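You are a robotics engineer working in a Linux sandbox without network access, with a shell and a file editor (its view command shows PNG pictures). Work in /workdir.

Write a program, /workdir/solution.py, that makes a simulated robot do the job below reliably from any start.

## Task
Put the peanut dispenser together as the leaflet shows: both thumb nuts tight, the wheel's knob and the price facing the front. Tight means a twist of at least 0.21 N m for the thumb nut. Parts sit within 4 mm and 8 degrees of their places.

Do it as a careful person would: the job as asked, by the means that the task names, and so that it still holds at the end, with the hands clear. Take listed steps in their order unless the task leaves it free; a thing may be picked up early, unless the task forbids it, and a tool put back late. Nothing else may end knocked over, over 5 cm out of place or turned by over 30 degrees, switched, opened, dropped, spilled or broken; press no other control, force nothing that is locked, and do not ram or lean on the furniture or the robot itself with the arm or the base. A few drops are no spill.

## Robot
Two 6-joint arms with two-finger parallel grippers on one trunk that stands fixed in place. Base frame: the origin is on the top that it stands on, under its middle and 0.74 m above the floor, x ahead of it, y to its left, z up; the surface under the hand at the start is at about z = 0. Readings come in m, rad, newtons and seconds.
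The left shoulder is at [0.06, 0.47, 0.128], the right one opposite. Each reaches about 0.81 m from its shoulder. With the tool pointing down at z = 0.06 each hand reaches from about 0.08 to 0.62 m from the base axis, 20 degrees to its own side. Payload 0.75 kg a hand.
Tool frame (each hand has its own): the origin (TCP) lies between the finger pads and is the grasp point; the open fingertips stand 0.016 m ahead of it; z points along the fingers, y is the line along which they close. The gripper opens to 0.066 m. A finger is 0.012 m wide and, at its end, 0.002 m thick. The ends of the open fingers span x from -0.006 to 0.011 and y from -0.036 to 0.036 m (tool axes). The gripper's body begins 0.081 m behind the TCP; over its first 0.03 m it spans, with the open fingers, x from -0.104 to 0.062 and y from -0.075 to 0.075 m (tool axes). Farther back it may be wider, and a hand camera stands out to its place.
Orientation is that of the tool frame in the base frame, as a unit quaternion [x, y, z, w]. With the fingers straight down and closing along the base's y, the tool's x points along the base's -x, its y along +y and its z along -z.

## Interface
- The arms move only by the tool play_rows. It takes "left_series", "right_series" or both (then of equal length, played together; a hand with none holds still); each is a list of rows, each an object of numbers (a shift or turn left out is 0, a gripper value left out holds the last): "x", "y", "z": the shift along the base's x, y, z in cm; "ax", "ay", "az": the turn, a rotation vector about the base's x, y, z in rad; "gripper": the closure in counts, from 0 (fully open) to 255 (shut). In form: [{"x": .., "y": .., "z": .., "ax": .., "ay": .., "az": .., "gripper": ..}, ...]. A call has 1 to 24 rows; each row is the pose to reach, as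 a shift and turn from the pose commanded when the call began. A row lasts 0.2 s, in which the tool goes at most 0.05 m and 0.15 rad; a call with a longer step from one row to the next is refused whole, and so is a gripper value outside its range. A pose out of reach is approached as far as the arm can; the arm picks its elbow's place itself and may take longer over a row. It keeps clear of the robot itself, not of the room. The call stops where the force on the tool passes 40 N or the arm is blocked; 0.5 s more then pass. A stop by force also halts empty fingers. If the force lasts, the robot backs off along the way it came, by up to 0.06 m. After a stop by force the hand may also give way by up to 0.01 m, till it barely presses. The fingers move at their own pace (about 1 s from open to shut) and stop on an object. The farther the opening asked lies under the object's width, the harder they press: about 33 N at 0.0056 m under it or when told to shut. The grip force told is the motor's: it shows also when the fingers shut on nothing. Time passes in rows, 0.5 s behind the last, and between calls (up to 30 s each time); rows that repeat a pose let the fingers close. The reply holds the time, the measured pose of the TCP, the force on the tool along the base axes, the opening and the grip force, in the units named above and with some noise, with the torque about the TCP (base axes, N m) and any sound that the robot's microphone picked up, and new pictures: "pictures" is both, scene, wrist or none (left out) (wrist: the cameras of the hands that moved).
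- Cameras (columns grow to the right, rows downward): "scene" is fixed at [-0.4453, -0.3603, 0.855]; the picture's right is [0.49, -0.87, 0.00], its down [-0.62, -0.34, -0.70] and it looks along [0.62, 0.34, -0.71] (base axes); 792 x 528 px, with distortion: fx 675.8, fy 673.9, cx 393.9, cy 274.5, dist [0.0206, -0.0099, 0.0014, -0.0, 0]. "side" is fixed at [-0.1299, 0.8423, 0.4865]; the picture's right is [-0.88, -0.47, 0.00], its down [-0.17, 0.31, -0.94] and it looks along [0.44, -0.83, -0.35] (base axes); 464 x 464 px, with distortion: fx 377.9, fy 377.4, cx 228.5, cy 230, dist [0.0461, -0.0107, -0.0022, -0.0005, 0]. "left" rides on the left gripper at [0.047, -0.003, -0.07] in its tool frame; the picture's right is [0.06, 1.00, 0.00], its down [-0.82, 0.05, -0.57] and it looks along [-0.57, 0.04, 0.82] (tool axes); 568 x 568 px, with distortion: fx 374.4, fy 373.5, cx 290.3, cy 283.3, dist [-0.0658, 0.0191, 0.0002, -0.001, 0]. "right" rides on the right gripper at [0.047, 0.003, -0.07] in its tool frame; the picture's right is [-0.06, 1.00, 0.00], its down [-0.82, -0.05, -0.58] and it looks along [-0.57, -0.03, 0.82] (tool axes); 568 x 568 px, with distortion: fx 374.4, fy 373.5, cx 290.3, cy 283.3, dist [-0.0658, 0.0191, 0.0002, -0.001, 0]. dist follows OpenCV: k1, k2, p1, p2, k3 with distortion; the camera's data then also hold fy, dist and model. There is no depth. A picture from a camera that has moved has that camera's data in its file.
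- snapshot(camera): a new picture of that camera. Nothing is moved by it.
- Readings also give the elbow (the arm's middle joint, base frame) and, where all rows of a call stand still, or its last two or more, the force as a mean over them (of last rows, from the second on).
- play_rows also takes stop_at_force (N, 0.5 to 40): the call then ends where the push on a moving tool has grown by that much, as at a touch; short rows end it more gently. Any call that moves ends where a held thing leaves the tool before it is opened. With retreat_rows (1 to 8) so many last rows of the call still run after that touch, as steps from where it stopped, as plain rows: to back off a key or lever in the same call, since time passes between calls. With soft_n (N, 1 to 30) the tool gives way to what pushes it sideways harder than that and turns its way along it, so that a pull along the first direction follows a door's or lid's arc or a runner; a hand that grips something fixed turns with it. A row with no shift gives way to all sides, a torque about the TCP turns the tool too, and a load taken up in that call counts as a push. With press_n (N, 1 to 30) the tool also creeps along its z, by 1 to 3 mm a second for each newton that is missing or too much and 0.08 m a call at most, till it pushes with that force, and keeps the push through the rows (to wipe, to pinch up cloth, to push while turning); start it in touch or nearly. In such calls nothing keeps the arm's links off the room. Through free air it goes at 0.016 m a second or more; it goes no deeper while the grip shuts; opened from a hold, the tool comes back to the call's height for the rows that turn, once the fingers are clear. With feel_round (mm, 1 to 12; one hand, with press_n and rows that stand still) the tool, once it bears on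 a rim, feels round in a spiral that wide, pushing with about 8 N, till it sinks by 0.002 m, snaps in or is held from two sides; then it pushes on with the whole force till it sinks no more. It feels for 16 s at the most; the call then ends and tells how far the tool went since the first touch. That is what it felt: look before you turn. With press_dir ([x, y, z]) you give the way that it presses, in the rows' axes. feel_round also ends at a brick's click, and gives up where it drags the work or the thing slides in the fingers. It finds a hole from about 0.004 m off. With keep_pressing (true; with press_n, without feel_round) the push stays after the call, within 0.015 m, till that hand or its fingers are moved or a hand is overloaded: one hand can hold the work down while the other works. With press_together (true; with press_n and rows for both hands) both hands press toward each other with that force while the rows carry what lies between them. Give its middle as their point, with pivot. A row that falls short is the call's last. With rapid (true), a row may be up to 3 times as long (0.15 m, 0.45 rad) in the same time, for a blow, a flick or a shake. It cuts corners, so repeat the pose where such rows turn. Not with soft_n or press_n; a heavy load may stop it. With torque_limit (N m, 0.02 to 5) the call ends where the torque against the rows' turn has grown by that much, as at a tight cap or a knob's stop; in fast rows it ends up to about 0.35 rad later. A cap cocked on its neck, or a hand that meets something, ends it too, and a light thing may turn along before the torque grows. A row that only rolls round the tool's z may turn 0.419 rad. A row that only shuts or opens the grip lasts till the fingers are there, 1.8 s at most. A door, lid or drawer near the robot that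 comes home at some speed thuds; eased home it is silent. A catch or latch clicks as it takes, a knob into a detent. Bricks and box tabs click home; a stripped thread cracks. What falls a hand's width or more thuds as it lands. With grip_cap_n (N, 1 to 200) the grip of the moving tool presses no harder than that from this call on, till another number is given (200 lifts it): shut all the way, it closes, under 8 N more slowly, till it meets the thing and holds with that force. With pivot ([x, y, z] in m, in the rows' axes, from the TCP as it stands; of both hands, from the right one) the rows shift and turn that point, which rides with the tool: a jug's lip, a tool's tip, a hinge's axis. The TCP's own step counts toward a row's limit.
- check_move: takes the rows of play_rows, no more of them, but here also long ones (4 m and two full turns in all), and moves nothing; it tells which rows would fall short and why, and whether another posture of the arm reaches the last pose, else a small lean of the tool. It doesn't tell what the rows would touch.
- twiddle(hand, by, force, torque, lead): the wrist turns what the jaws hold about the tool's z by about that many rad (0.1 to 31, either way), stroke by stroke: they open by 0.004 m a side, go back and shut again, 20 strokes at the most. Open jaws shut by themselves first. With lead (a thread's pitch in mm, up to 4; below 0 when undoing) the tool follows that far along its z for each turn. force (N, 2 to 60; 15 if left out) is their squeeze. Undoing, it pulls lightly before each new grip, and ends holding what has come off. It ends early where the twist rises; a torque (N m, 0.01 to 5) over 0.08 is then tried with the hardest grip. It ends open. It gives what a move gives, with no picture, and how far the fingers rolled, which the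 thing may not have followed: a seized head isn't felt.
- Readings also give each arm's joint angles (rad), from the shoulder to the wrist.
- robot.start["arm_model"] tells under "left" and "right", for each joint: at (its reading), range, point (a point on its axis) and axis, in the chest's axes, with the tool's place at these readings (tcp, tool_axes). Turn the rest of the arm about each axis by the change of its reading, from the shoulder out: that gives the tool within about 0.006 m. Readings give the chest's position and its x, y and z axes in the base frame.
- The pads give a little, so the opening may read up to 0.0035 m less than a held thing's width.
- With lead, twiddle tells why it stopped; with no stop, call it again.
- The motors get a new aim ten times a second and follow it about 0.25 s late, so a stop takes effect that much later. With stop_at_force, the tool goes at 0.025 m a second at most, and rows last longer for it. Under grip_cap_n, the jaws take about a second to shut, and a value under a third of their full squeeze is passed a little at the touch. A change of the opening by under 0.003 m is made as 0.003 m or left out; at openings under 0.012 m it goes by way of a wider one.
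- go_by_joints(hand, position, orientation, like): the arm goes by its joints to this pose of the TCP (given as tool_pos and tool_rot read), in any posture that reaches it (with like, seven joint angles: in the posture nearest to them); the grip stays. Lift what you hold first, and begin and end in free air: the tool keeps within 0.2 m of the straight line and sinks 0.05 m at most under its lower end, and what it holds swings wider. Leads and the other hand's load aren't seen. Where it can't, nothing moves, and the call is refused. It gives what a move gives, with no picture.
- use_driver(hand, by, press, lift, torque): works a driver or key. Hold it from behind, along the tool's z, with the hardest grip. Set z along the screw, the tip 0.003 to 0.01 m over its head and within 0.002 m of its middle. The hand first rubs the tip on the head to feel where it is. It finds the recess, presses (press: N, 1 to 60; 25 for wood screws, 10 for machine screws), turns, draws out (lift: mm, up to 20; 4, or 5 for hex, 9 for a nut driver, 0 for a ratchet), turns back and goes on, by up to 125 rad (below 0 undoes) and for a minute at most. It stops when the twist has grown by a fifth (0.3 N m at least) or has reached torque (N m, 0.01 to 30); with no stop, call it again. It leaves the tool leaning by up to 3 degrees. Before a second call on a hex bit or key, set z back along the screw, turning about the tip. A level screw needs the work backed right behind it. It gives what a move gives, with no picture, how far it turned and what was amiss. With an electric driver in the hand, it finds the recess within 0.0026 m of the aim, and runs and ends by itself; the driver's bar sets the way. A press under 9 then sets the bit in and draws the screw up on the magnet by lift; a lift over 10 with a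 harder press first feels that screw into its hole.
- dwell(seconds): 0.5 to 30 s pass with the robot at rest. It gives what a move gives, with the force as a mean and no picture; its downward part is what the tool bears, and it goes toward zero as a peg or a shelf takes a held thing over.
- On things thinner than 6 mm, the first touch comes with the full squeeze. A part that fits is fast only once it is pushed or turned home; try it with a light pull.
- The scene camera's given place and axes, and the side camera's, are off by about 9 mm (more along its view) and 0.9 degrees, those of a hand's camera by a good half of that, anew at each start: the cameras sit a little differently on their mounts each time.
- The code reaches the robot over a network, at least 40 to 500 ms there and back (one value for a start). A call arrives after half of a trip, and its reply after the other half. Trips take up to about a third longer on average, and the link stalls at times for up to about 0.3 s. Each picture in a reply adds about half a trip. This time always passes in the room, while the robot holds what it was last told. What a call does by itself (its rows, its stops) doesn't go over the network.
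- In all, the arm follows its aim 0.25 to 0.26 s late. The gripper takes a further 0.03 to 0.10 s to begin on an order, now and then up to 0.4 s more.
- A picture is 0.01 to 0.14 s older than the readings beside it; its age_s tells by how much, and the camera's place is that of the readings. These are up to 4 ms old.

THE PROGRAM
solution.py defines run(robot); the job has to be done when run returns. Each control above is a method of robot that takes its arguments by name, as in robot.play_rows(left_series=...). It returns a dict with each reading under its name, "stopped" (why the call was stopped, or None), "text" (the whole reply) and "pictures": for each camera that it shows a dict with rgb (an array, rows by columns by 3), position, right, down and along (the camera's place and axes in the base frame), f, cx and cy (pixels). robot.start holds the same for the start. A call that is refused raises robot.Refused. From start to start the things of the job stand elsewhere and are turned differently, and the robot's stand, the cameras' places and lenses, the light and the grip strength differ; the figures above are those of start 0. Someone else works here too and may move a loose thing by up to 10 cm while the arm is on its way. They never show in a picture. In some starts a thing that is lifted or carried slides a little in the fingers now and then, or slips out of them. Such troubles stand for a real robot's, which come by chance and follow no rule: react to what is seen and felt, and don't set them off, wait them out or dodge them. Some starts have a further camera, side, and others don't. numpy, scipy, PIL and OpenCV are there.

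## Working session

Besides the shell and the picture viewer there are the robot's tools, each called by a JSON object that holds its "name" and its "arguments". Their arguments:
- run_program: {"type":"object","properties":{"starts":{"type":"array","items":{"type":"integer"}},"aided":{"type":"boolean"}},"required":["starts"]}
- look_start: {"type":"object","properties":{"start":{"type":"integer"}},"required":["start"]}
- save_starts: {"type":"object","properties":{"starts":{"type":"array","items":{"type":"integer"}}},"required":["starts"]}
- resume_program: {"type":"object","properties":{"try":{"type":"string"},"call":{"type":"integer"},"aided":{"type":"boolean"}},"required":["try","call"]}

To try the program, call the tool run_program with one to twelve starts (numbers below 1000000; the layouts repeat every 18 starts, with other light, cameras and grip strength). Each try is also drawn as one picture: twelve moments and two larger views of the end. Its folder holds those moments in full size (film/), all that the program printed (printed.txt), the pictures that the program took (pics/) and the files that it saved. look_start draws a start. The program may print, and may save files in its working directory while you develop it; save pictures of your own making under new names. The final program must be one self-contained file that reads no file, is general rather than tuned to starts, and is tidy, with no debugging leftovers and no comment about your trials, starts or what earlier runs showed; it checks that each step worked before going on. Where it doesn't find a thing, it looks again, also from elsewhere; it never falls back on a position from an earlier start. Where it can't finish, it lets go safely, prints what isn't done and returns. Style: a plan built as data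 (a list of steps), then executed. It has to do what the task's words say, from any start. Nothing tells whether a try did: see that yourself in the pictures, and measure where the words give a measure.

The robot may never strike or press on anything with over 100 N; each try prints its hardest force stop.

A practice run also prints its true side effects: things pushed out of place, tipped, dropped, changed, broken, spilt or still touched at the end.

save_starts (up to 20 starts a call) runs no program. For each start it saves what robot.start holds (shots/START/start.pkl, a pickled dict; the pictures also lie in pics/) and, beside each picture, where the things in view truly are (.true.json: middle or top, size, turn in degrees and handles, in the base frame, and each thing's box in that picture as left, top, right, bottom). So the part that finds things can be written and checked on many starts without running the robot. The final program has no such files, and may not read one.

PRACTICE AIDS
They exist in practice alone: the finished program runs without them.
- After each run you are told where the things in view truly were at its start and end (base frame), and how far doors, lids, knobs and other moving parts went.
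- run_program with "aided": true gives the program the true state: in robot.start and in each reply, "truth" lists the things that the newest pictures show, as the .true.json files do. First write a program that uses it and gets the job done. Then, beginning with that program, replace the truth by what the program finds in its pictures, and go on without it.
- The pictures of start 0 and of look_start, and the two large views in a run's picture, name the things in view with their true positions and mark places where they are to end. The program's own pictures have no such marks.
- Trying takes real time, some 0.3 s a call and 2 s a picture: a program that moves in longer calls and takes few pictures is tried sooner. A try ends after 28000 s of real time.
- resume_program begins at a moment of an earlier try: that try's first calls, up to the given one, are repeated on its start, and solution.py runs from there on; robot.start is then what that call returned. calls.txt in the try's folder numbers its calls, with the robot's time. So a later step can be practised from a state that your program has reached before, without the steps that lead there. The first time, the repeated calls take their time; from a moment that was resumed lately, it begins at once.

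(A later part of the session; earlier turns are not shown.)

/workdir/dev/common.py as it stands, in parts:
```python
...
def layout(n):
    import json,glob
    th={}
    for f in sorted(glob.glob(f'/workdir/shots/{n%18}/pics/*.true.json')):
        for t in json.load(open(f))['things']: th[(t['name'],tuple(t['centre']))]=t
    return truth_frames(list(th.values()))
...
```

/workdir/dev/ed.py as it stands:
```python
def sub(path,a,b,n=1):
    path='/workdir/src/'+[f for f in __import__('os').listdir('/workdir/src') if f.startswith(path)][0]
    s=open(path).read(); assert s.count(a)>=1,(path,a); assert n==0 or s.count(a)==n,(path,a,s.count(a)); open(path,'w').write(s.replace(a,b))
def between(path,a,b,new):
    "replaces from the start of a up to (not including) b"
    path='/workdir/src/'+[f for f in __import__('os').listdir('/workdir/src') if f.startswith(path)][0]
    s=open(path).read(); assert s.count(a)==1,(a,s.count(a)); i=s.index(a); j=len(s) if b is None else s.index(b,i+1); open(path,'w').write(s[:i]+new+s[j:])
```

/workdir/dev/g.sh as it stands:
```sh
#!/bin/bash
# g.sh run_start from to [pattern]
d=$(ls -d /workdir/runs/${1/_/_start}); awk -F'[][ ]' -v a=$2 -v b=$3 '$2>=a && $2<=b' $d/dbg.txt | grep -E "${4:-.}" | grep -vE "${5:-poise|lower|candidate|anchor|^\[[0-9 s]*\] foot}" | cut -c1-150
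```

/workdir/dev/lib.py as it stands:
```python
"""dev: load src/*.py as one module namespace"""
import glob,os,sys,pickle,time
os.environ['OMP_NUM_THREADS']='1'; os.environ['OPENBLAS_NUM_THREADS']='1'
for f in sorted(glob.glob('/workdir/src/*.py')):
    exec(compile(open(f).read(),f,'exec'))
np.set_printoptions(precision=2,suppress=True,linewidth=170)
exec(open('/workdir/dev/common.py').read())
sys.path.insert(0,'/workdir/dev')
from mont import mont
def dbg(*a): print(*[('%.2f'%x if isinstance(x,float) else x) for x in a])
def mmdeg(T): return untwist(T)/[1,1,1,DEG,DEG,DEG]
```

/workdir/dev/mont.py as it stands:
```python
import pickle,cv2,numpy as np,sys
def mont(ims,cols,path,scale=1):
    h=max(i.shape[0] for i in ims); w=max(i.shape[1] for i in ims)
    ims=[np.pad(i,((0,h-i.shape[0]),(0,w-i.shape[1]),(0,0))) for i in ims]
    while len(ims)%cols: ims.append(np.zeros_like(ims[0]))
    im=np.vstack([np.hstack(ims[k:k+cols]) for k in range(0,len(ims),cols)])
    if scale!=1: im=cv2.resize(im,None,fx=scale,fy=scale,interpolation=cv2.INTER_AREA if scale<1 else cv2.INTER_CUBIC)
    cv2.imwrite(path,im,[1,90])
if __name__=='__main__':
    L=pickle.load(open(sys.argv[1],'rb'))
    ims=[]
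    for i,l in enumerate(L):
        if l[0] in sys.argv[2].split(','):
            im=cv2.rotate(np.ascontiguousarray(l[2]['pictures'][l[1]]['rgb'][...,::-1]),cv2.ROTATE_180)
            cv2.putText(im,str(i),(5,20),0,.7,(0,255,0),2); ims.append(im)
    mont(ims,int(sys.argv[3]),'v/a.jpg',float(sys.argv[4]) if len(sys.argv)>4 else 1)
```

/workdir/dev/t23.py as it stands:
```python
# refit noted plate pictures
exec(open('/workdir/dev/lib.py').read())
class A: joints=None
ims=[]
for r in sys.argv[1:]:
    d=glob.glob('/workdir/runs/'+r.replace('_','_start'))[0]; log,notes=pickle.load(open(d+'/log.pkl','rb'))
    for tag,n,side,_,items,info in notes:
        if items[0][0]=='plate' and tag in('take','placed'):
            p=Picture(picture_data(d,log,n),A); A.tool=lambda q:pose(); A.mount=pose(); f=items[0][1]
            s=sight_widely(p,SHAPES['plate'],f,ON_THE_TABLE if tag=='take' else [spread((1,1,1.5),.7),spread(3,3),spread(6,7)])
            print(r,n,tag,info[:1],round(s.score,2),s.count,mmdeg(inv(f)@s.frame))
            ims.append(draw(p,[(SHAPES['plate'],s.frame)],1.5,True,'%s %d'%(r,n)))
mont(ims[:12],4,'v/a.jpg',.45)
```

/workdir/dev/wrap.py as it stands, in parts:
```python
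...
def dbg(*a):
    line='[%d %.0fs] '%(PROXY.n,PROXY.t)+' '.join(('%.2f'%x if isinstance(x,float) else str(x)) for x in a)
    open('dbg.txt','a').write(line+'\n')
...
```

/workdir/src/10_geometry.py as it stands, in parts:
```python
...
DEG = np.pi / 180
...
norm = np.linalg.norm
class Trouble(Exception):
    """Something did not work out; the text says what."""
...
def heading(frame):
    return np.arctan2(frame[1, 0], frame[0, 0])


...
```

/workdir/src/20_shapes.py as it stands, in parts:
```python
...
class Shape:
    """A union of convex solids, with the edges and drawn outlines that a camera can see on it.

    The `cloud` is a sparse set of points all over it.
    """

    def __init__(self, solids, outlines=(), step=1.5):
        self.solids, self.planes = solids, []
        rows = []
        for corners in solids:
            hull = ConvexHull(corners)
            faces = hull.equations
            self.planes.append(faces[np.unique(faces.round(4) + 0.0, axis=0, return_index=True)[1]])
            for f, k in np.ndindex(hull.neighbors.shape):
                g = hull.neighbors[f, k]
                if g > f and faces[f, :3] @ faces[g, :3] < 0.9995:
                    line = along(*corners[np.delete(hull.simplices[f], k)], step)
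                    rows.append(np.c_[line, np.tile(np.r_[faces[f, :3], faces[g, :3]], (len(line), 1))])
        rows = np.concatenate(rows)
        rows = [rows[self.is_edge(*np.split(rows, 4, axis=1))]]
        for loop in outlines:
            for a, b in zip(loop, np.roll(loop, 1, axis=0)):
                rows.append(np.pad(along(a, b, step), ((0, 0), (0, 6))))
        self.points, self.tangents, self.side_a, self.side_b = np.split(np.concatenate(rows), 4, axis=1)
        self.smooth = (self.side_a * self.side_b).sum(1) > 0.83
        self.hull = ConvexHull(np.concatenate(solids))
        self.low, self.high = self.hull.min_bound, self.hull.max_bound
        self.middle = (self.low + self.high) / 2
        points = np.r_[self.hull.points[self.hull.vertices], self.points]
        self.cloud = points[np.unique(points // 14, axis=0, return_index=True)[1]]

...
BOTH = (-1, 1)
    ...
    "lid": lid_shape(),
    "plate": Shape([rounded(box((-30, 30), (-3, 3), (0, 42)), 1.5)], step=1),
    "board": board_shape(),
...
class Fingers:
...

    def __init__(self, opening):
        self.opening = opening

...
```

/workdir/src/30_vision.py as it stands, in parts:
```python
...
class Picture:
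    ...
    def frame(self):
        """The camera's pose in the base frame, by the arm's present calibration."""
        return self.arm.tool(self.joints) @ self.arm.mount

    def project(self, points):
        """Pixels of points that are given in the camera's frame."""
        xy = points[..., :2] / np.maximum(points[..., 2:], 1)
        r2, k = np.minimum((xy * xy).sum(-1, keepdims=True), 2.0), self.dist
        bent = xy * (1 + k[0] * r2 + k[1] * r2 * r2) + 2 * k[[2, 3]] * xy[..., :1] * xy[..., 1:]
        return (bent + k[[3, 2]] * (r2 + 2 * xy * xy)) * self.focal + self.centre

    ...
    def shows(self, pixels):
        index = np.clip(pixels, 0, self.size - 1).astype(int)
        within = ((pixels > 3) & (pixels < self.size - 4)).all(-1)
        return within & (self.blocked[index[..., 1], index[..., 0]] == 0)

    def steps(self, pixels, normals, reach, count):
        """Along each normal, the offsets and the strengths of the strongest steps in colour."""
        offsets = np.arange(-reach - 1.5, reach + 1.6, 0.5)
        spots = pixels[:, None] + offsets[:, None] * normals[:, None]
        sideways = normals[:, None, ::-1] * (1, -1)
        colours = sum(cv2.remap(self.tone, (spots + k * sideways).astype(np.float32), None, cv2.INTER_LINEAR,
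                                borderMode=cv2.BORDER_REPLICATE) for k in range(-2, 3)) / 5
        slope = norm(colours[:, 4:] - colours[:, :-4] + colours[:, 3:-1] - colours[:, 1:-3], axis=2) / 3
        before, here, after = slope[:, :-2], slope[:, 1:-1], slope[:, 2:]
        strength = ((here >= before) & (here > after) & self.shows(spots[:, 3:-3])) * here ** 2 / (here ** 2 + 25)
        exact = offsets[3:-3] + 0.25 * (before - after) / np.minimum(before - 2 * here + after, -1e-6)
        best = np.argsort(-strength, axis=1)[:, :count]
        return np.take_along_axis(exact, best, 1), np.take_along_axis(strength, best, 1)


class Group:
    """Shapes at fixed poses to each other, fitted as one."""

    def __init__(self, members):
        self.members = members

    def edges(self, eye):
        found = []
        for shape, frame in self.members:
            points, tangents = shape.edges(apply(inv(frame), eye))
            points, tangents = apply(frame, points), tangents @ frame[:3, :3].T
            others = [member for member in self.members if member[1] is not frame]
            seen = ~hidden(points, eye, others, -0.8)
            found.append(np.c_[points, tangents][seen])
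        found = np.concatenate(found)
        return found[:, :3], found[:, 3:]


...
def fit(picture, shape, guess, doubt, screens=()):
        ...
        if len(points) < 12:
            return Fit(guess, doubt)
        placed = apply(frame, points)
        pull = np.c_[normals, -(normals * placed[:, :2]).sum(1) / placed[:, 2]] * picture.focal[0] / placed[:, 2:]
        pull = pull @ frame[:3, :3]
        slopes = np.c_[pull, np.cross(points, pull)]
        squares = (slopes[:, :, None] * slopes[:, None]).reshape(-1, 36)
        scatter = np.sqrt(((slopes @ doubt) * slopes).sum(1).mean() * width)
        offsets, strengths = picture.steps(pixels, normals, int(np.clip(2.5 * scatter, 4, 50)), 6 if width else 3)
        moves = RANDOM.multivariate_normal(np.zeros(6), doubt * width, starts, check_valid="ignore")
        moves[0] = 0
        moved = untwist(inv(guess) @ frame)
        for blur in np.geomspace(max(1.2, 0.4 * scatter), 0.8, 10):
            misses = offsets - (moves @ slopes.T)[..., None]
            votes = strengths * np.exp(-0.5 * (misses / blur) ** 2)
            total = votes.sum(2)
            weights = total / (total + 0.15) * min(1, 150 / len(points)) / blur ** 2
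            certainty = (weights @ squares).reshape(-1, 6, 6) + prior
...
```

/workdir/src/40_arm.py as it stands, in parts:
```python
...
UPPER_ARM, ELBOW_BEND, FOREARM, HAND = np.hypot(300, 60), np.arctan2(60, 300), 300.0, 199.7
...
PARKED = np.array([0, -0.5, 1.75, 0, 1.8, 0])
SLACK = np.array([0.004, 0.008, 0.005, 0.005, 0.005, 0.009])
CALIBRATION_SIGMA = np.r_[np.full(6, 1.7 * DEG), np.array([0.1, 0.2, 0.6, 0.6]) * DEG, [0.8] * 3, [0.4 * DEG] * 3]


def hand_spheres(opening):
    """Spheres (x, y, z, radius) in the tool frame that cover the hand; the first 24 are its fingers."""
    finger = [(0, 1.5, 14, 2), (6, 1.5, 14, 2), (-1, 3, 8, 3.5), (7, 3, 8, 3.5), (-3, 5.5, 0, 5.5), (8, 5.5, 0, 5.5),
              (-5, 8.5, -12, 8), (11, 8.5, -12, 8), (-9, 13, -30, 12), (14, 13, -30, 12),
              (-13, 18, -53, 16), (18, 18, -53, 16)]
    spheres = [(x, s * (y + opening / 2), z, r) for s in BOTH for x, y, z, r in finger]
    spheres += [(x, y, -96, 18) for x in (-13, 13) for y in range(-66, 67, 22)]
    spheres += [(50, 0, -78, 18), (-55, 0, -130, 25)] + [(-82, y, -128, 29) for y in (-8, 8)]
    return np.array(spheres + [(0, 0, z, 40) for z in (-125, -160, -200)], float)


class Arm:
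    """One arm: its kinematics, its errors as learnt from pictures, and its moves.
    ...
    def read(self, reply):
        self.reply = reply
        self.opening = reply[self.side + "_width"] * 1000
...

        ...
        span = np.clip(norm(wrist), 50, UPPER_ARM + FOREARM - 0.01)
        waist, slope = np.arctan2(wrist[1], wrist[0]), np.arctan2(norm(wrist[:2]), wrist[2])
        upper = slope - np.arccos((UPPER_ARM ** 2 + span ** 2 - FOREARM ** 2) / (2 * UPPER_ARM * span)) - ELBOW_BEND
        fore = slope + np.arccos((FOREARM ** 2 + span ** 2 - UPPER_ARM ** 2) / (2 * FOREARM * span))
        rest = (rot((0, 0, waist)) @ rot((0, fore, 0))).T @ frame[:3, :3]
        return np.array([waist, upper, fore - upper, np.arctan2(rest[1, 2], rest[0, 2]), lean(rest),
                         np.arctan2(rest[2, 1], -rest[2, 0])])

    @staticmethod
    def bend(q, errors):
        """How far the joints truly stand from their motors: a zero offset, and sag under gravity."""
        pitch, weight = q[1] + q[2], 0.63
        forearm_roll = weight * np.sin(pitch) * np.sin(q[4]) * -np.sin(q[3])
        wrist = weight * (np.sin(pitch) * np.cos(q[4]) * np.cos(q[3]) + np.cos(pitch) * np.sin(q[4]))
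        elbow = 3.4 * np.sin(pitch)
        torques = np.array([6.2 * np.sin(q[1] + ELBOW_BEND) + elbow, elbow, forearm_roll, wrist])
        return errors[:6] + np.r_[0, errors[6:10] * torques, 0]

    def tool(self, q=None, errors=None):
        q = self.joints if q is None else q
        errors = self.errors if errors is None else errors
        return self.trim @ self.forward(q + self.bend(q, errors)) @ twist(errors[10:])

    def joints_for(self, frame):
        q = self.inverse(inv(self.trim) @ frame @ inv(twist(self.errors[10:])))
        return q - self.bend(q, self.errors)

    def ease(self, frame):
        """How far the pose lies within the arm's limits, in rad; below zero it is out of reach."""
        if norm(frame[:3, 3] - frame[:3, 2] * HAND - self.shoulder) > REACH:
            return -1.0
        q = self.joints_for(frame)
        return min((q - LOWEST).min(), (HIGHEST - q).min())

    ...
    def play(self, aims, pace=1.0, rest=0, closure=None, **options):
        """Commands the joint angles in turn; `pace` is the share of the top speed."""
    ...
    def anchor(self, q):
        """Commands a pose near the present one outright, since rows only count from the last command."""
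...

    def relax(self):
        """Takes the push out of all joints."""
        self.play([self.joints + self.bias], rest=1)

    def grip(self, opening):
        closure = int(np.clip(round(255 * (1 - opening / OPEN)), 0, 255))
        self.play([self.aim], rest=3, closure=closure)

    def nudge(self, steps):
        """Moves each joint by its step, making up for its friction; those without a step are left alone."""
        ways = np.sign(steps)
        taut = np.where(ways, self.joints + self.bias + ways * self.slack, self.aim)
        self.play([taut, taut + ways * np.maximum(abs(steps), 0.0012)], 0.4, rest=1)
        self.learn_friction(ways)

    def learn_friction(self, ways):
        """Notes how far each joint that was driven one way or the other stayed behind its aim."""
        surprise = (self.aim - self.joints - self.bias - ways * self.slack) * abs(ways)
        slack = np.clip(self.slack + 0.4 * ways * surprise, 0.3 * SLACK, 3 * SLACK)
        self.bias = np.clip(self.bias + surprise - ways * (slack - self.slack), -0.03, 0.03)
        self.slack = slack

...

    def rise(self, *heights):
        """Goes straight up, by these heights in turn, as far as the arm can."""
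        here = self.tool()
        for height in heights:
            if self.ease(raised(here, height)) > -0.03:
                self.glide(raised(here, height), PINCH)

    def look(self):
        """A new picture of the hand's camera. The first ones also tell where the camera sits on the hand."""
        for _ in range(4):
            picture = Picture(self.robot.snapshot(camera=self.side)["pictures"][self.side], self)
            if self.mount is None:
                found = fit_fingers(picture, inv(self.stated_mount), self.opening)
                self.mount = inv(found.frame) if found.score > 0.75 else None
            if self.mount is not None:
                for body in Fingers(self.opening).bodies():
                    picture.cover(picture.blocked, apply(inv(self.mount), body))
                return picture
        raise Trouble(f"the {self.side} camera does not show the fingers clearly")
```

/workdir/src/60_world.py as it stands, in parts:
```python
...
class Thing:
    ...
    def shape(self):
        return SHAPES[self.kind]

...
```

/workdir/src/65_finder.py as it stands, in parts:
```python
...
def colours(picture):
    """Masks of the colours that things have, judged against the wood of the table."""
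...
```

View /workdir/v/a.jpg

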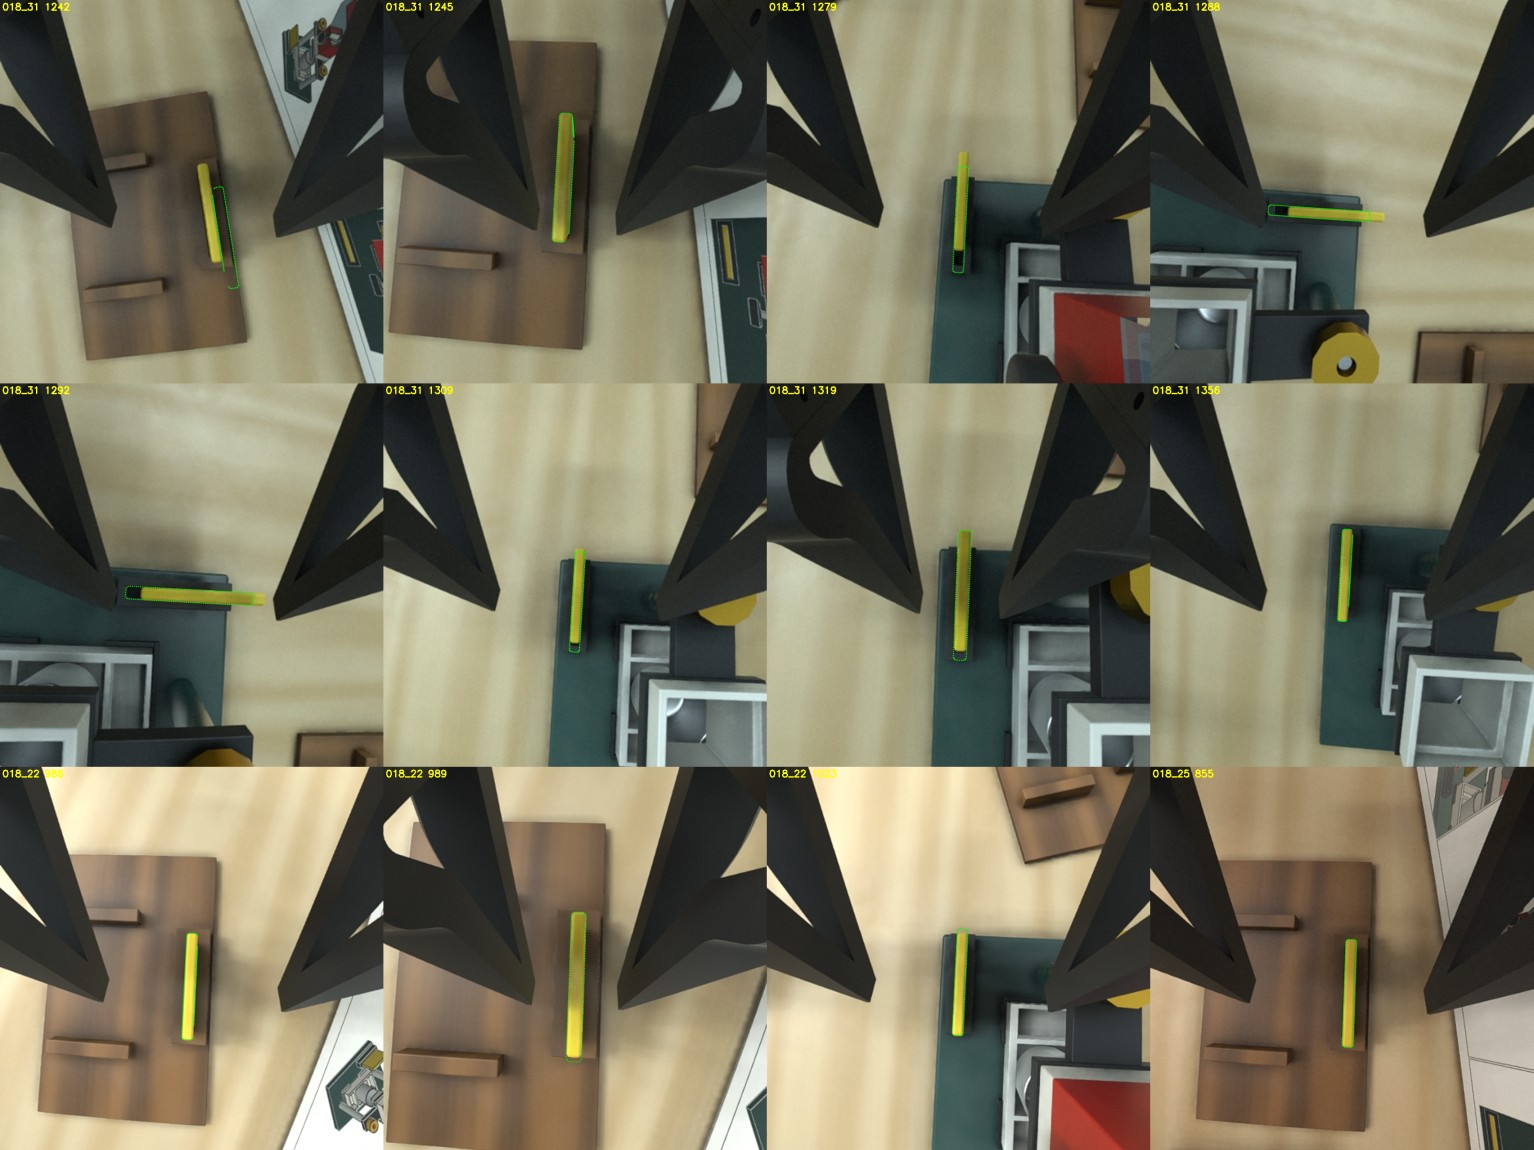

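```bash
cd /workdir; python - <<'E'
exec(open('dev/ed.py').read())
sub('20','''    The `cloud` is a sparse set of points all over it.''','''    The `cloud` is a sparse set of points all over it. A `yellow` shape's edges part yellow from other colours.''')
sub('20',', step=1.5):',', step=1.5, yellow=False):')
sub('20','self.solids, self.planes = solids, []','self.solids, self.planes, self.yellow = solids, [], yellow')
sub('20',', step=1)',', step=1, yellow=True)')
sub('20','''    def __init__(self, opening):
''','''    yellow = False

    def __init__(self, opening):
''')
sub('30','''    """Shapes at fixed poses to each other, fitted as one."""

''','''    """Shapes at fixed poses to each other, fitted as one."""

    yellow = False

''')
sub('30','''        return self.arm.tool(self.joints) @ self.arm.mount

''','''        return self.arm.tool(self.joints) @ self.arm.mount

    @cached_property
    def yellowness(self):
        red, green, blue = np.log(self.rgb + np.float32(8)).transpose(2, 0, 1)
        return np.clip((np.minimum(red, green + 0.2) - blue - 0.55) / 0.3, 0, 1)

''')
between('30','    def steps(self','class Group','''    def steps(self, pixels, normals, reach, count, yellow):
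        """Along each normal, the offsets and the strengths of the strongest steps in colour."""
        def sample(image, along=0, across=0):
            shifted = spots + (along * normals + across * normals[:, ::-1] * (1, -1))[:, None]
            return cv2.remap(image, shifted.astype(np.float32), None, cv2.INTER_LINEAR, borderMode=cv2.BORDER_REPLICATE)

        offsets = np.arange(-reach - 1.5, reach + 1.6, 0.5)
        spots = pixels[:, None] + offsets[:, None] * normals[:, None]
        tones = sum(sample(self.tone, across=k) for k in range(-2, 3)) / 5
        slope = norm(tones[:, 4:] - tones[:, :-4] + tones[:, 3:-1] - tones[:, 1:-3], axis=2) / 3
        before, here, after = slope[:, :-2], slope[:, 1:-1], slope[:, 2:]
        strength = ((here >= before) & (here > after) & self.shows(spots[:, 3:-3])) * here ** 2 / (here ** 2 + 25)
        if yellow:
            strength *= abs(sample(self.yellowness, 3) - sample(self.yellowness, -3))[:, 3:-3]
        exact = offsets[3:-3] + 0.25 * (before - after) / np.minimum(before - 2 * here + after, -1e-6)
        best = np.argsort(-strength, axis=1)[:, :count]
        return np.take_along_axis(exact, best, 1), np.take_along_axis(strength, best, 1)


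''')
sub('30','''        offsets, strengths = picture.steps(pixels, normals, int(np.clip(2.5 * scatter, 4, 50)), 6 if width else 3)
''','''        reach = int(np.clip(2.5 * scatter, 4, 50))
        offsets, strengths = picture.steps(pixels, normals, reach, 6 if width else 3, shape.yellow)
''')
E
python dev/t23.py 018_31 018_22 018_25 018_28 018_29 018_32 018_33| cut -c1-100; grep -h "found plate" runs/018_start31/dbg.txt; python - <<'E'
exec(open('/workdir/dev/lib.py').read())
f=layout(31)['plate']; print(f[:3,3],heading(f)/DEG)
E
```

```text
018_31 1242 take [0.71] 0.95 132 [-16.1   -6.95  -1.09  -0.1    0.1   -0.25]
018_31 1245 take [0.53] 0.82 134 [-17.31  -1.97  -2.65  -2.47  -0.02  -0.04]
018_31 1279 placed [0.73] 0.91 172 [ -4.53   0.14  -4.64   0.49 -10.9    0.39]
018_31 1288 take [0.77] 0.84 132 [-7.81  0.03  1.13 -0.   -0.28  0.31]
018_31 1292 take [0.72] 0.81 132 [-7.06 -0.   -3.22 -0.01 -0.58  0.13]
018_31 1309 take [0.8] 0.82 133 [-2.59  0.01  1.15 -0.   -0.07  0.06]
018_31 1319 take [0.79] 0.76 134 [-0.02  0.01 -0.37 -0.   -0.1  -0.02]
018_31 1356 placed [0.98] 0.98 132 [-0.    0.62  0.12  0.87 -0.01 -0.02]
018_22 986 take [0.98] 0.98 132 [-0.01  0.4   0.15  0.56  0.01 -0.01]
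018_22 989 take [0.88] 0.88 132 [-0.02  0.02  0.1   0.01  0.03 -0.03]
018_22 1023 placed [0.83] 0.98 132 [-2.56  0.55 -0.03  1.04  4.3  -0.09]
018_25 855 take [0.92] 0.88 132 [-0.03  0.01  0.32  0.02  0.04 -0.  ]
018_25 859 take [0.85] 0.85 132 [ 0.84  0.03  2.86 -0.01  0.08  0.05]
018_25 937 placed [0.98] 0.98 132 [ 0.02  0.36  0.06  0.51 -0.01  0.02]
018_28 972 take [0.9] 0.84 132 [-0.07 -0.    0.46  0.01  0.06 -0.01]
018_28 976 take [0.88] 0.85 132 [-0.08  0.   -0.09  0.    0.08 -0.03]
018_28 1019 placed [0.87] 0.98 132 [ 1.08  0.86 -0.21  1.45 -1.76  0.05]
018_29 999 take [0.94] 0.92 132 [-0.08  0.01  0.11  0.01  0.12  0.01]
018_29 1007 take [0.92] 0.92 132 [-0.05  0.01  0.08  0.01  0.08 -0.04]
018_29 1064 placed [0.92] 0.92 132 [-0.1   0.01  0.21  0.02  0.15  0.01]
018_32 1005 take [0.89] 0.85 132 [-0.09 -0.01  0.27 -0.02  0.13  0.  ]
018_32 1012 take [0.89] 0.88 132 [-0.08  0.01  0.1   0.01  0.13 -0.03]
018_32 1058 placed [0.97] 0.97 132 [-0.03  0.5   0.09  0.71  0.05 -0.04]
018_33 1238 take [0.98] 0.97 132 [-0.02  0.34  0.18  0.46  0.02 -0.03]
018_33 1244 take [0.95] 0.95 132 [-0.02  0.33  0.03  0.48  0.04 -0.03]
018_33 1278 placed [0.97] 0.94 132 [-0.02  0.06 -0.06  0.11  0.03 -0.06]
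[50 121s] found plate 0.74 [ 481.16  334.57 -102.45]
[494. 330.   9.] -92.0
```

View /workdir/v/a.jpg

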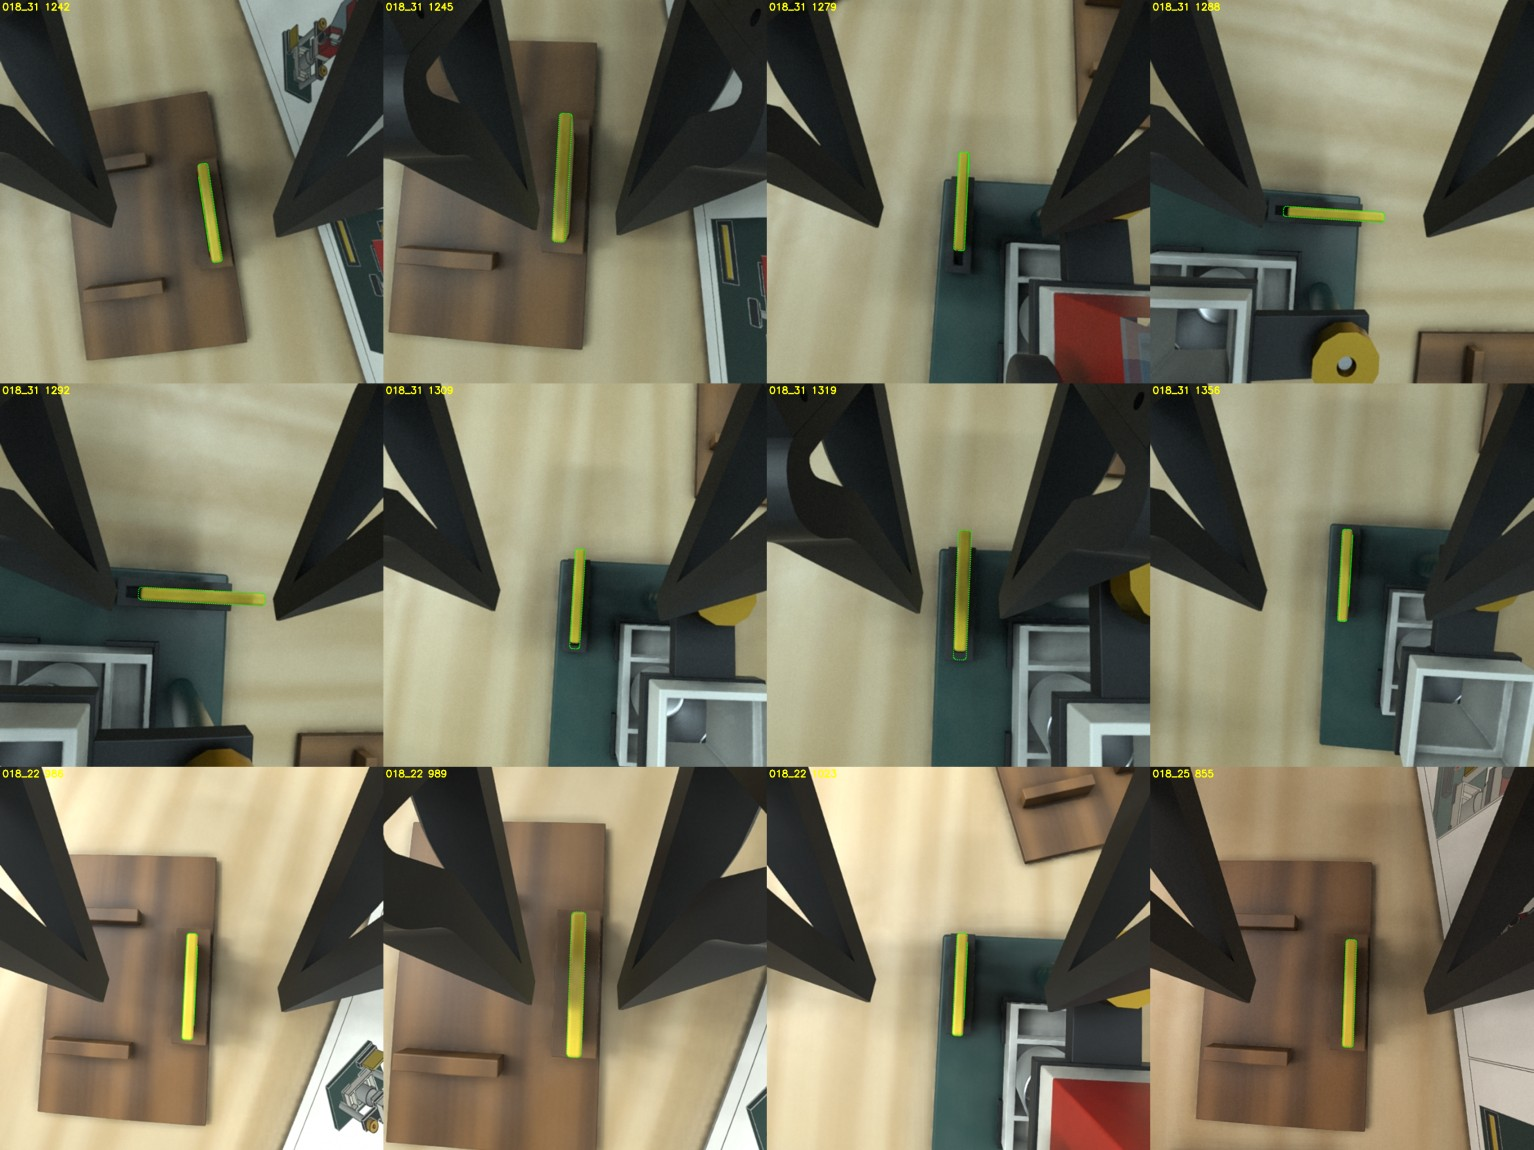

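```bash
cd /workdir; python - <<'E'
exec(open('dev/ed.py').read())
sub('40','''SLACK = np.array([0.004, 0.008, 0.005, 0.005, 0.005, 0.009])
''','''SLACK = np.array([0.004, 0.008, 0.005, 0.005, 0.005, 0.009])
DROOP = np.array([0, 0.0027, 0.0023, 0.011, 0.004, 0])
TIPS, FINGERS = 16, 24
''')
between('40','def hand_spheres','    spheres += [(x, y, -96','''def hand_spheres(opening):
    """Spheres (x, y, z, radius) in the tool frame that cover the hand: its TIPS, the rest of its FINGERS, its body."""
    finger = [(0, 1.5, 14, 2), (6, 1.5, 14, 2), (-1, 3, 8, 3.5), (7, 3, 8, 3.5), (-3, 5.5, 0, 5.5), (8, 5.5, 0, 5.5),
              (-5, 8.5, -12, 8), (11, 8.5, -12, 8), (-9, 13, -30, 12), (14, 13, -30, 12),
              (-13, 18, -53, 16), (18, 18, -53, 16)]
    spheres = [(x, s * (y + opening / 2), z, r) for x, y, z, r in finger for s in BOTH]
''')
between('40','    @staticmethod\n    def bend','    def tool(','''    @staticmethod
    def burden(q):
        """The torques of gravity on the joints, in N m."""
        pitch = q[1] + q[2]
        elbow = 3.4 * np.sin(pitch)
        forearm_roll = -0.63 * np.sin(pitch) * np.sin(q[4]) * np.sin(q[3])
        wrist = 0.63 * (np.sin(pitch) * np.cos(q[4]) * np.cos(q[3]) + np.cos(pitch) * np.sin(q[4]))
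        return np.array([0, 6.2 * np.sin(q[1] + ELBOW_BEND) + elbow, elbow, forearm_roll, wrist, 0])

    def bend(self, q, errors):
        """How far the joints truly stand from their motors: a zero offset, and sag under gravity."""
        return errors[:6] + np.r_[0, errors[6:10], 0] * self.burden(q)

    def neutral(self, q):
        """The aim that holds the motors at these angles without any push."""
        return q + self.bias - DROOP * self.burden(q)

''')
between('40','    def relax(','    def grip(','''    def sweep(self, q):
        """A long move to the joint angles. Where the arm is held up on the way, it goes back a little."""
        start, ways = self.joints, np.sign(q - self.joints) * (abs(q - self.joints) > 4 * SLACK)
        self.play([self.neutral(q) + ways * self.slack], 0.5 if self.load else 0.8, rest=3)
        if not self.anchored:
            self.anchor(self.neutral(q))
        short = norm((self.tool() - self.tool(q))[:3, 3])
        dbg("      sweep", short, (self.joints - q) * 1000)  #dev
        if short > 22:
            self.play([self.neutral(self.joints + (start - self.joints) * 0.3)], 0.4, rest=1)
            raise Trouble(f"something holds up the {self.side} arm")
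        self.learn_friction(ways)

    def relax(self):
        """Takes the push out of all joints."""
        self.play([self.neutral(self.joints)], rest=1)

''')
sub('40','''    def nudge(self''','''    def holds(self, width):
        """Whether the shut fingers stand as they would on something of this width."""
        return max(0.7, width - 5) < self.opening < width + 2.5

    def nudge(self''')
sub('40','self.joints + self.bias + ways * self.slack, self.aim)','self.neutral(self.joints) + ways * self.slack, self.aim)')
sub('40','(self.aim - self.joints - self.bias - ways * self.slack)','(self.aim - self.neutral(self.joints) - ways * self.slack)')
sub('40','-0.03, 0.03)','-0.02, 0.02)')
between('40','    def rise(','    def look(','')
E
sed -n '/def anchor/,/def sweep/p' src/40_arm.py; dev/g.sh 018_31 920 950 '.' 'candidate|aim|host|track' | tail -32
```

```text
    def anchor(self, q):
        """Commands a pose near the present one outright, since rows only count from the last command."""
        frame = self.forward(q)
        self.read(self.robot.go_by_joints(hand=self.side, position=(frame[:3, 3] / 1000).tolist(),
                                          orientation=Rotation.from_matrix(frame[:3, :3]).as_quat().tolist(),
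                                          like=self.reply[self.side + "_joint angles"]))
        dbg("anchor", (q - self.joints) * 1000, self.reply["text"].splitlines()[0])  #dev
        self.aim, self.anchored = q.copy(), True

    def sweep(self, q):
[924 1705s] take wheel 0.78 [-0.37  0.51 -2.94 -0.63  0.03  0.45]
[924 1705s] FETCH wheel wheel left tilt -10 [0.94] None
[930 1724s] take wheel 0.73 [-0.35  0.43  0.64  0.21 -0.1   0.39]
[931 1726s]       poise [-0.37  0.   14.62  0.09] 30.20 [ -0.    19.58  65.09   0.   -98.69   0.  ] [  3.9   -9.33 -11.36   0.4    6.91  -1.06] [4.05 
[932 1728s]       poise [-0.35  0.    1.59  0.11] 0.01 [ -0.    -4.59   7.1    0.   -16.42   0.  ] [  3.9  -12.1   -7.12   0.4   -2.95  -1.06] [ 4.05 
[933 1729s]       poise [-0.54  0.   -0.05  0.13] -2.87 [-0.  -5.5 -0.   0.   0.   0. ] [  3.9  -12.1   -8.93   0.4   -1.17  -1.06] [ 4.05  3.   11.28
[934 1731s]       poise [-0.45 -0.    0.46  0.14] -3.39 [-0.   -7.68  0.    0.    0.    0.  ] [  3.9  -15.22  -8.93   0.4   -1.17  -1.06] [ 4.05  5.08
[935 1732s]       poise [-0.49 -0.    0.3   0.14] -3.59 [-0.  -7.7  0.   0.   0.   0. ] [  3.9  -19.45  -8.93   0.4   -1.17  -1.06] [ 4.05  7.9  11.28
[936 1734s]       poise [-0.05 -0.   -0.19  0.11] -3.26 [-0.   -5.94 -0.    0.    0.    0.  ] [  3.9  -24.94  -8.93   0.4   -1.17  -1.06] [ 4.05 11.56
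[937 1735s]       poise [-0.12 -0.    0.4   0.11] -2.70 [-0.   -6.19  0.    0.    0.    0.  ] [  3.9  -26.9   -8.93   0.4   -1.17  -1.06] [ 4.05 12.87
[938 1736s]       poise [-0.19  0.   -0.23  0.1 ] -0.70 [-0.   -0.83 -0.    0.    0.    0.  ] [  3.9  -28.79  -8.93   0.4   -1.17  -1.06] [ 4.05 14.13
[939 1736s] take wheel 0.72 [ 0.42  0.06  0.32  0.17 -0.09 -0.08]
[939 1736s]       poise [ 0.09  0.   -0.    0.16] -0.89 [ 0.   -1.74 -0.    0.    0.    0.  ] [  3.9  -28.79  -8.93   0.4   -1.17  -1.06] [ 4.05 14.13
[940 1738s]       lower 24.30 [-0.82  4.03] [ 0.   13.29 -3.    0.    0.    0.  ] [-1.8, 8.5, 0.6]
[941 1740s]       lower 20.85 [ 0.13 -0.4 ] [ 0.    7.46 13.85  0.    0.    0.  ] [-0.1, -0.5, 2.7]
[942 1741s]       lower 23.24 [-1.13  3.76] [ 0.   15.1  -6.49  0.    0.    0.  ] [-3.1, 9.6, 1.6]
[943 1743s]       lower 18.71 [-0.54  1.21] [-0.    7.96 12.96  0.    0.    0.  ] [-0.3, -1.5, 3.4]
[944 1744s]       lower 14.95 [ 0.25 -1.42] [-0.   11.19  0.    0.    0.    0.  ] [-2.3, 8.8, 0.9]
[945 1746s]       lower 10.96 [-0.28  0.08] [ -0.     4.04  12.22   0.   -25.05   0.  ] [0.6, -2.1, 2.5]
[946 1747s]       lower 11.35 [-1.48  3.97] [-0.   14.03 -4.47  0.    0.    0.  ] [-2.2, 12.4, -0.1]
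[947 1748s]       lower 5.09 [ 0.16 -0.83] [-0.89  7.79 13.39  0.    0.    0.  ] [1.0, -2.2, 1.9]
[948 1750s]       lower 4.94 [-0.28  0.11] [-0.   14.14 -8.18  0.    0.    0.  ] [-1.2, 7.5, 0.8]
[949 1751s]       lower 4.28 [-0.36  0.16] [-0.   14.54 -3.66  0.    0.    0.  ] [-2.5, 12.1, -0.2]
[949 1751s] TROUBLE the fingers do not get round the wheel
```

```bash
cd /workdir; cat > dev/t22.py <<'E'
exec(open('/workdir/dev/lib.py').read())
ALL=[]
for d in sorted(glob.glob('/workdir/runs/018_*')):
    moves=pickle.load(open(d+'/moves.pkl','rb')); R=[]
    for n,side,before,aim,batch,after,load,force in moves:
        if len(batch)<=5 and batch[-1][2]>1.3 and abs(batch[-1]-aim).max()<0.12:
            q=batch[-1]; R.append(np.r_[Arm.burden(after),(after-before)*1000,(q-after)*1000,(q-aim)*1000,side=='left',load is not None])
    R=np.array(R); ALL.append(R); o=d[-2:]
    for j in(0,1,2,4):
        m=(abs(R[:,6+j])>1.5)&(np.sign(R[:,6+j])==np.sign(R[:,18+j])); w=np.sign(R[m,6+j]); lag=R[m,12+j]+DROOP[j]*1000*R[m,j]
        o+=' | q%d up %5.1f dn %5.1f'%(j,np.median(lag[w<0]),np.median(lag[w>0]))
    print(o)
R=np.concatenate(ALL)
for j in range(6):
    t=R[:,j]; lag=R[:,12+j]+DROOP[j]*1000*t; moved=R[:,6+j]; cmd=R[:,18+j]
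    edges=np.unique(np.percentile(t,[0,15,50,85,100])) if t.any() else [-1,1]
    for a,b in zip(edges,edges[1:]):
        o='q%d burden %4.1f-%4.1f'%(j,a,b); s=(t>=a)&(t<=b)
        for w in(-1,1):
            m=s&(moved*w>1.5)&(cmd*w>0); st=s&(abs(moved)<0.5)&(cmd*w>0.5)
            o+=' | moved %4d '%m.sum()+str(np.percentile(lag[m],[10,50,90]).round(0))+' stuck %4d '%st.sum()+str((w*np.percentile(w*lag[st],[50,90,99])).round(0) if st.any() else '')
        print(o)
E
python dev/t22.py
```

```text
22 | q0 up  -3.0 dn   2.8 | q1 up -12.6 dn  11.4 | q2 up  -6.8 dn   5.8 | q4 up  -2.1 dn   3.1
23 | q0 up  -2.1 dn   2.2 | q1 up -14.0 dn  12.9 | q2 up  -4.6 dn   5.2 | q4 up  -4.3 dn   3.9
24 | q0 up  -2.9 dn   2.4 | q1 up -13.8 dn  11.6 | q2 up  -6.1 dn   5.2 | q4 up  -3.9 dn   3.4
25 | q0 up  -2.2 dn   1.5 | q1 up -14.2 dn  12.4 | q2 up  -7.0 dn   6.3 | q4 up  -4.7 dn   3.8
27 | q0 up  -1.9 dn   2.6 | q1 up -13.7 dn  12.2 | q2 up  -6.6 dn   4.1 | q4 up  -3.6 dn   3.2
28 | q0 up  -2.9 dn   1.2 | q1 up -14.3 dn  13.3 | q2 up  -6.6 dn   5.7 | q4 up  -5.1 dn   1.6
29 | q0 up  -2.4 dn   1.6 | q1 up -12.2 dn  11.4 | q2 up  -4.2 dn   5.7 | q4 up  -5.0 dn   2.4
31 | q0 up  -1.7 dn   2.1 | q1 up -12.7 dn  12.2 | q2 up  -5.5 dn   5.9 | q4 up  -4.8 dn   0.9
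32 | q0 up  -2.8 dn   2.3 | q1 up -12.6 dn  11.9 | q2 up  -5.1 dn   5.2 | q4 up  -6.2 dn   2.1
33 | q0 up  -2.8 dn   1.5 | q1 up -13.0 dn  13.3 | q2 up  -8.1 dn   4.1 | q4 up  -5.0 dn   2.6
34 | q0 up  -1.7 dn   2.8 | q1 up -14.2 dn  12.1 | q2 up  -7.1 dn   6.0 | q4 up  -4.7 dn   2.5
36 | q0 up  -2.8 dn   2.1 | q1 up -12.7 dn  10.3 | q2 up  -6.6 dn   7.0 | q4 up  -2.2 dn   3.8
q0 burden -1.0- 1.0 | moved  674 [-5. -2. -0.] stuck  331 [-3. -6. -8.] | moved  656 [-1.  2.  5.] stuck  301 [2. 5. 7.]
q1 burden  1.4- 5.0 | moved  178 [-15. -10.  -6.] stuck   20 [ -5. -12. -14.] | moved  277 [ 5.  9. 12.] stuck   21 [11. 20. 25.]
q1 burden  5.0- 6.2 | moved  413 [-17. -13.  -8.] stuck  103 [ -1. -14. -19.] | moved  528 [ 8. 11. 16.] stuck  105 [16. 22. 25.]
q1 burden  6.2- 6.9 | moved  380 [-17. -14.  -9.] stuck  119 [ -0. -14. -17.] | moved  581 [10. 13. 18.] stuck  154 [17. 23. 28.]
q1 burden  6.9- 7.8 | moved  146 [-18. -15. -11.] stuck   61 [ -1. -15. -20.] | moved  260 [11. 14. 18.] stuck   65 [17. 23. 26.]
q2 burden  2.1- 2.8 | moved  242 [-10.  -6.  -3.] stuck   24 [ -5.  -9. -11.] | moved  245 [ 3.  6. 11.] stuck   11 [ 6. 11. 11.]
q2 burden  2.8- 3.2 | moved  568 [-11.  -6.  -1.] stuck   71 [ -4. -10. -14.] | moved  425 [ 0.  5. 11.] stuck   43 [ 6. 11. 16.]
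q2 burden  3.2- 3.3 | moved  395 [-12.  -6.   1.] stuck  121 [ -1.  -9. -13.] | moved  427 [-1.  5. 11.] stuck   65 [ 5.  8. 12.]
q2 burden  3.3- 3.4 | moved  218 [-14.  -7.  -0.] stuck   27 [ -6. -13. -18.] | moved  237 [-0.  5. 15.] stuck   20 [ 7. 11. 16.]
q3 burden -0.3--0.1 | moved   51 [-8. -2.  7.] stuck    4 [ -2.  -8. -10.] | moved   46 [-0.  3.  9.] stuck    7 [-1.  2.  3.]
q3 burden -0.1- 0.0 | moved   38 [-7. -1.  2.] stuck   46 [-3. -6. -9.] | moved   34 [-2.  2.  6.] stuck   37 [1. 3. 4.]
q3 burden  0.0- 0.2 | moved   73 [-9. -1.  3.] stuck   31 [ 1. -3. -4.] | moved   71 [-3.  1.  7.] stuck   37 [2. 3. 6.]
q3 burden  0.2- 0.4 | moved   50 [-8. -4.  4.] stuck    5 [ 1. -4. -4.] | moved   61 [-4.  2.  8.] stuck    0 
q4 burden -0.4--0.0 | moved   80 [-8. -4. -1.] stuck    4 [ -3. -10. -11.] | moved  132 [-2.  3.  8.] stuck   11 [-0.  0.  1.]
q4 burden -0.0- 0.0 | moved  201 [-11.  -4.   1.] stuck   44 [-2. -6. -7.] | moved  221 [-3.  3.  8.] stuck   62 [0. 3. 4.]
q4 burden  0.0- 0.2 | moved  183 [-10.  -5.   1.] stuck   15 [ -3.  -6. -11.] | moved  194 [-2.  2.  8.] stuck    8 [3. 4. 5.]
q4 burden  0.2- 0.4 | moved   90 [-10.  -4.   0.] stuck    7 [ 1. -4. -7.] | moved  112 [-4.  2.  7.] stuck    3 [0. 1. 2.]
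q5 burden -1.0- 1.0 | moved  311 [-9. -2.  5.] stuck   69 [ -0.  -5. -12.] | moved  364 [-4.  4. 63.] stuck   46 [ 2.  9. 65.]
```

```bash
cd /workdir; cat > dev/t22.py <<'E'
exec(open('/workdir/dev/lib.py').read())
S=[]
for d in sorted(glob.glob('/workdir/runs/018_*')):
    moves=pickle.load(open(d+'/moves.pkl','rb'))
    for s in('left','right'):
        S.append([(len(batch)<=5 and abs(batch[-1]-aim).max()<0.12,batch[-1][2],Arm.burden(after),(after-before)*1000,(batch[-1]-after)*1000,(batch[-1]-aim)*1000) for n,side,before,aim,batch,after,load,force in moves if side==s])
def test(gb,gs,reset,lo=1.3,hi=9):
    E=[[] for _ in range(6)]
    for seq in S:
        bias=np.zeros(6); ex=np.zeros(6)
        for small,q2,t,moved,lag,cmd in seq:
            if not small:
                if reset: bias*=0; ex*=0
                continue
            w=np.sign(moved)*(abs(moved)>1.5)*(np.sign(moved)==np.sign(cmd))
            slack=np.array([2.3,0.5+2*t[1],6,2.5,3.5,4])+ex
            e=(lag+DROOP*1000*t-bias-w*slack)*abs(w)
            for j in np.flatnonzero(w):
                if lo<q2<hi and abs(e[j])<30: E[j].append(e[j])
            e=np.clip(e,-15,15); bias=bias+gb*e; ex=ex+gs*e*w
    return np.array([np.sqrt(np.mean(np.square(x))) for x in E])
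for lo,hi in((1.3,9),(0,1.3)):
  for g in((0,0,0),(.6,.4,0),(.3,.2,0),(.15,.15,0),(.3,0,0),(0,.3,0),(.1,.05,0),(.3,.2,1),(.15,.15,1)): print(lo,g,test(*g,lo,hi))
E
python dev/t22.py
```

```text
1.3 (0, 0, 0) [2.08 3.8  4.56 5.02 4.36 6.78]
1.3 (0.6, 0.4, 0) [2.32 4.25 5.   6.38 5.64 9.12]
1.3 (0.3, 0.2, 0) [2.   3.68 4.41 5.52 4.68 8.84]
1.3 (0.15, 0.15, 0) [1.95 3.58 4.32 5.29 4.43 7.98]
1.3 (0.3, 0, 0) [1.96 3.66 4.39 5.29 4.39 8.21]
1.3 (0, 0.3, 0) [2.21 3.92 4.78 5.32 4.74 6.8 ]
1.3 (0.1, 0.05, 0) [1.91 3.65 4.27 5.13 4.26 7.42]
1.3 (0.3, 0.2, 1) [1.92 3.45 4.22 5.25 4.36 6.69]
1.3 (0.15, 0.15, 1) [1.93 3.53 4.2  5.09 4.31 6.73]
0 (0, 0, 0) [1.71 4.88 6.72 3.32 5.27 7.04]
0 (0.6, 0.4, 0) [2.12 5.45 7.27 4.41 6.56 7.42]
0 (0.3, 0.2, 0) [1.77 4.9  6.43 3.48 5.62 7.47]
0 (0.15, 0.15, 0) [1.69 4.81 6.27 3.26 5.41 7.89]
0 (0.3, 0, 0) [1.71 4.87 6.35 3.68 5.38 6.99]
0 (0, 0.3, 0) [1.79 5.06 6.9  3.21 5.42 6.77]
0 (0.1, 0.05, 0) [1.66 4.75 6.25 3.23 5.3  7.39]
0 (0.3, 0.2, 1) [1.69 4.66 6.46 3.39 5.23 6.15]
0 (0.15, 0.15, 1) [1.67 4.68 6.48 3.32 5.17 7.07]
```

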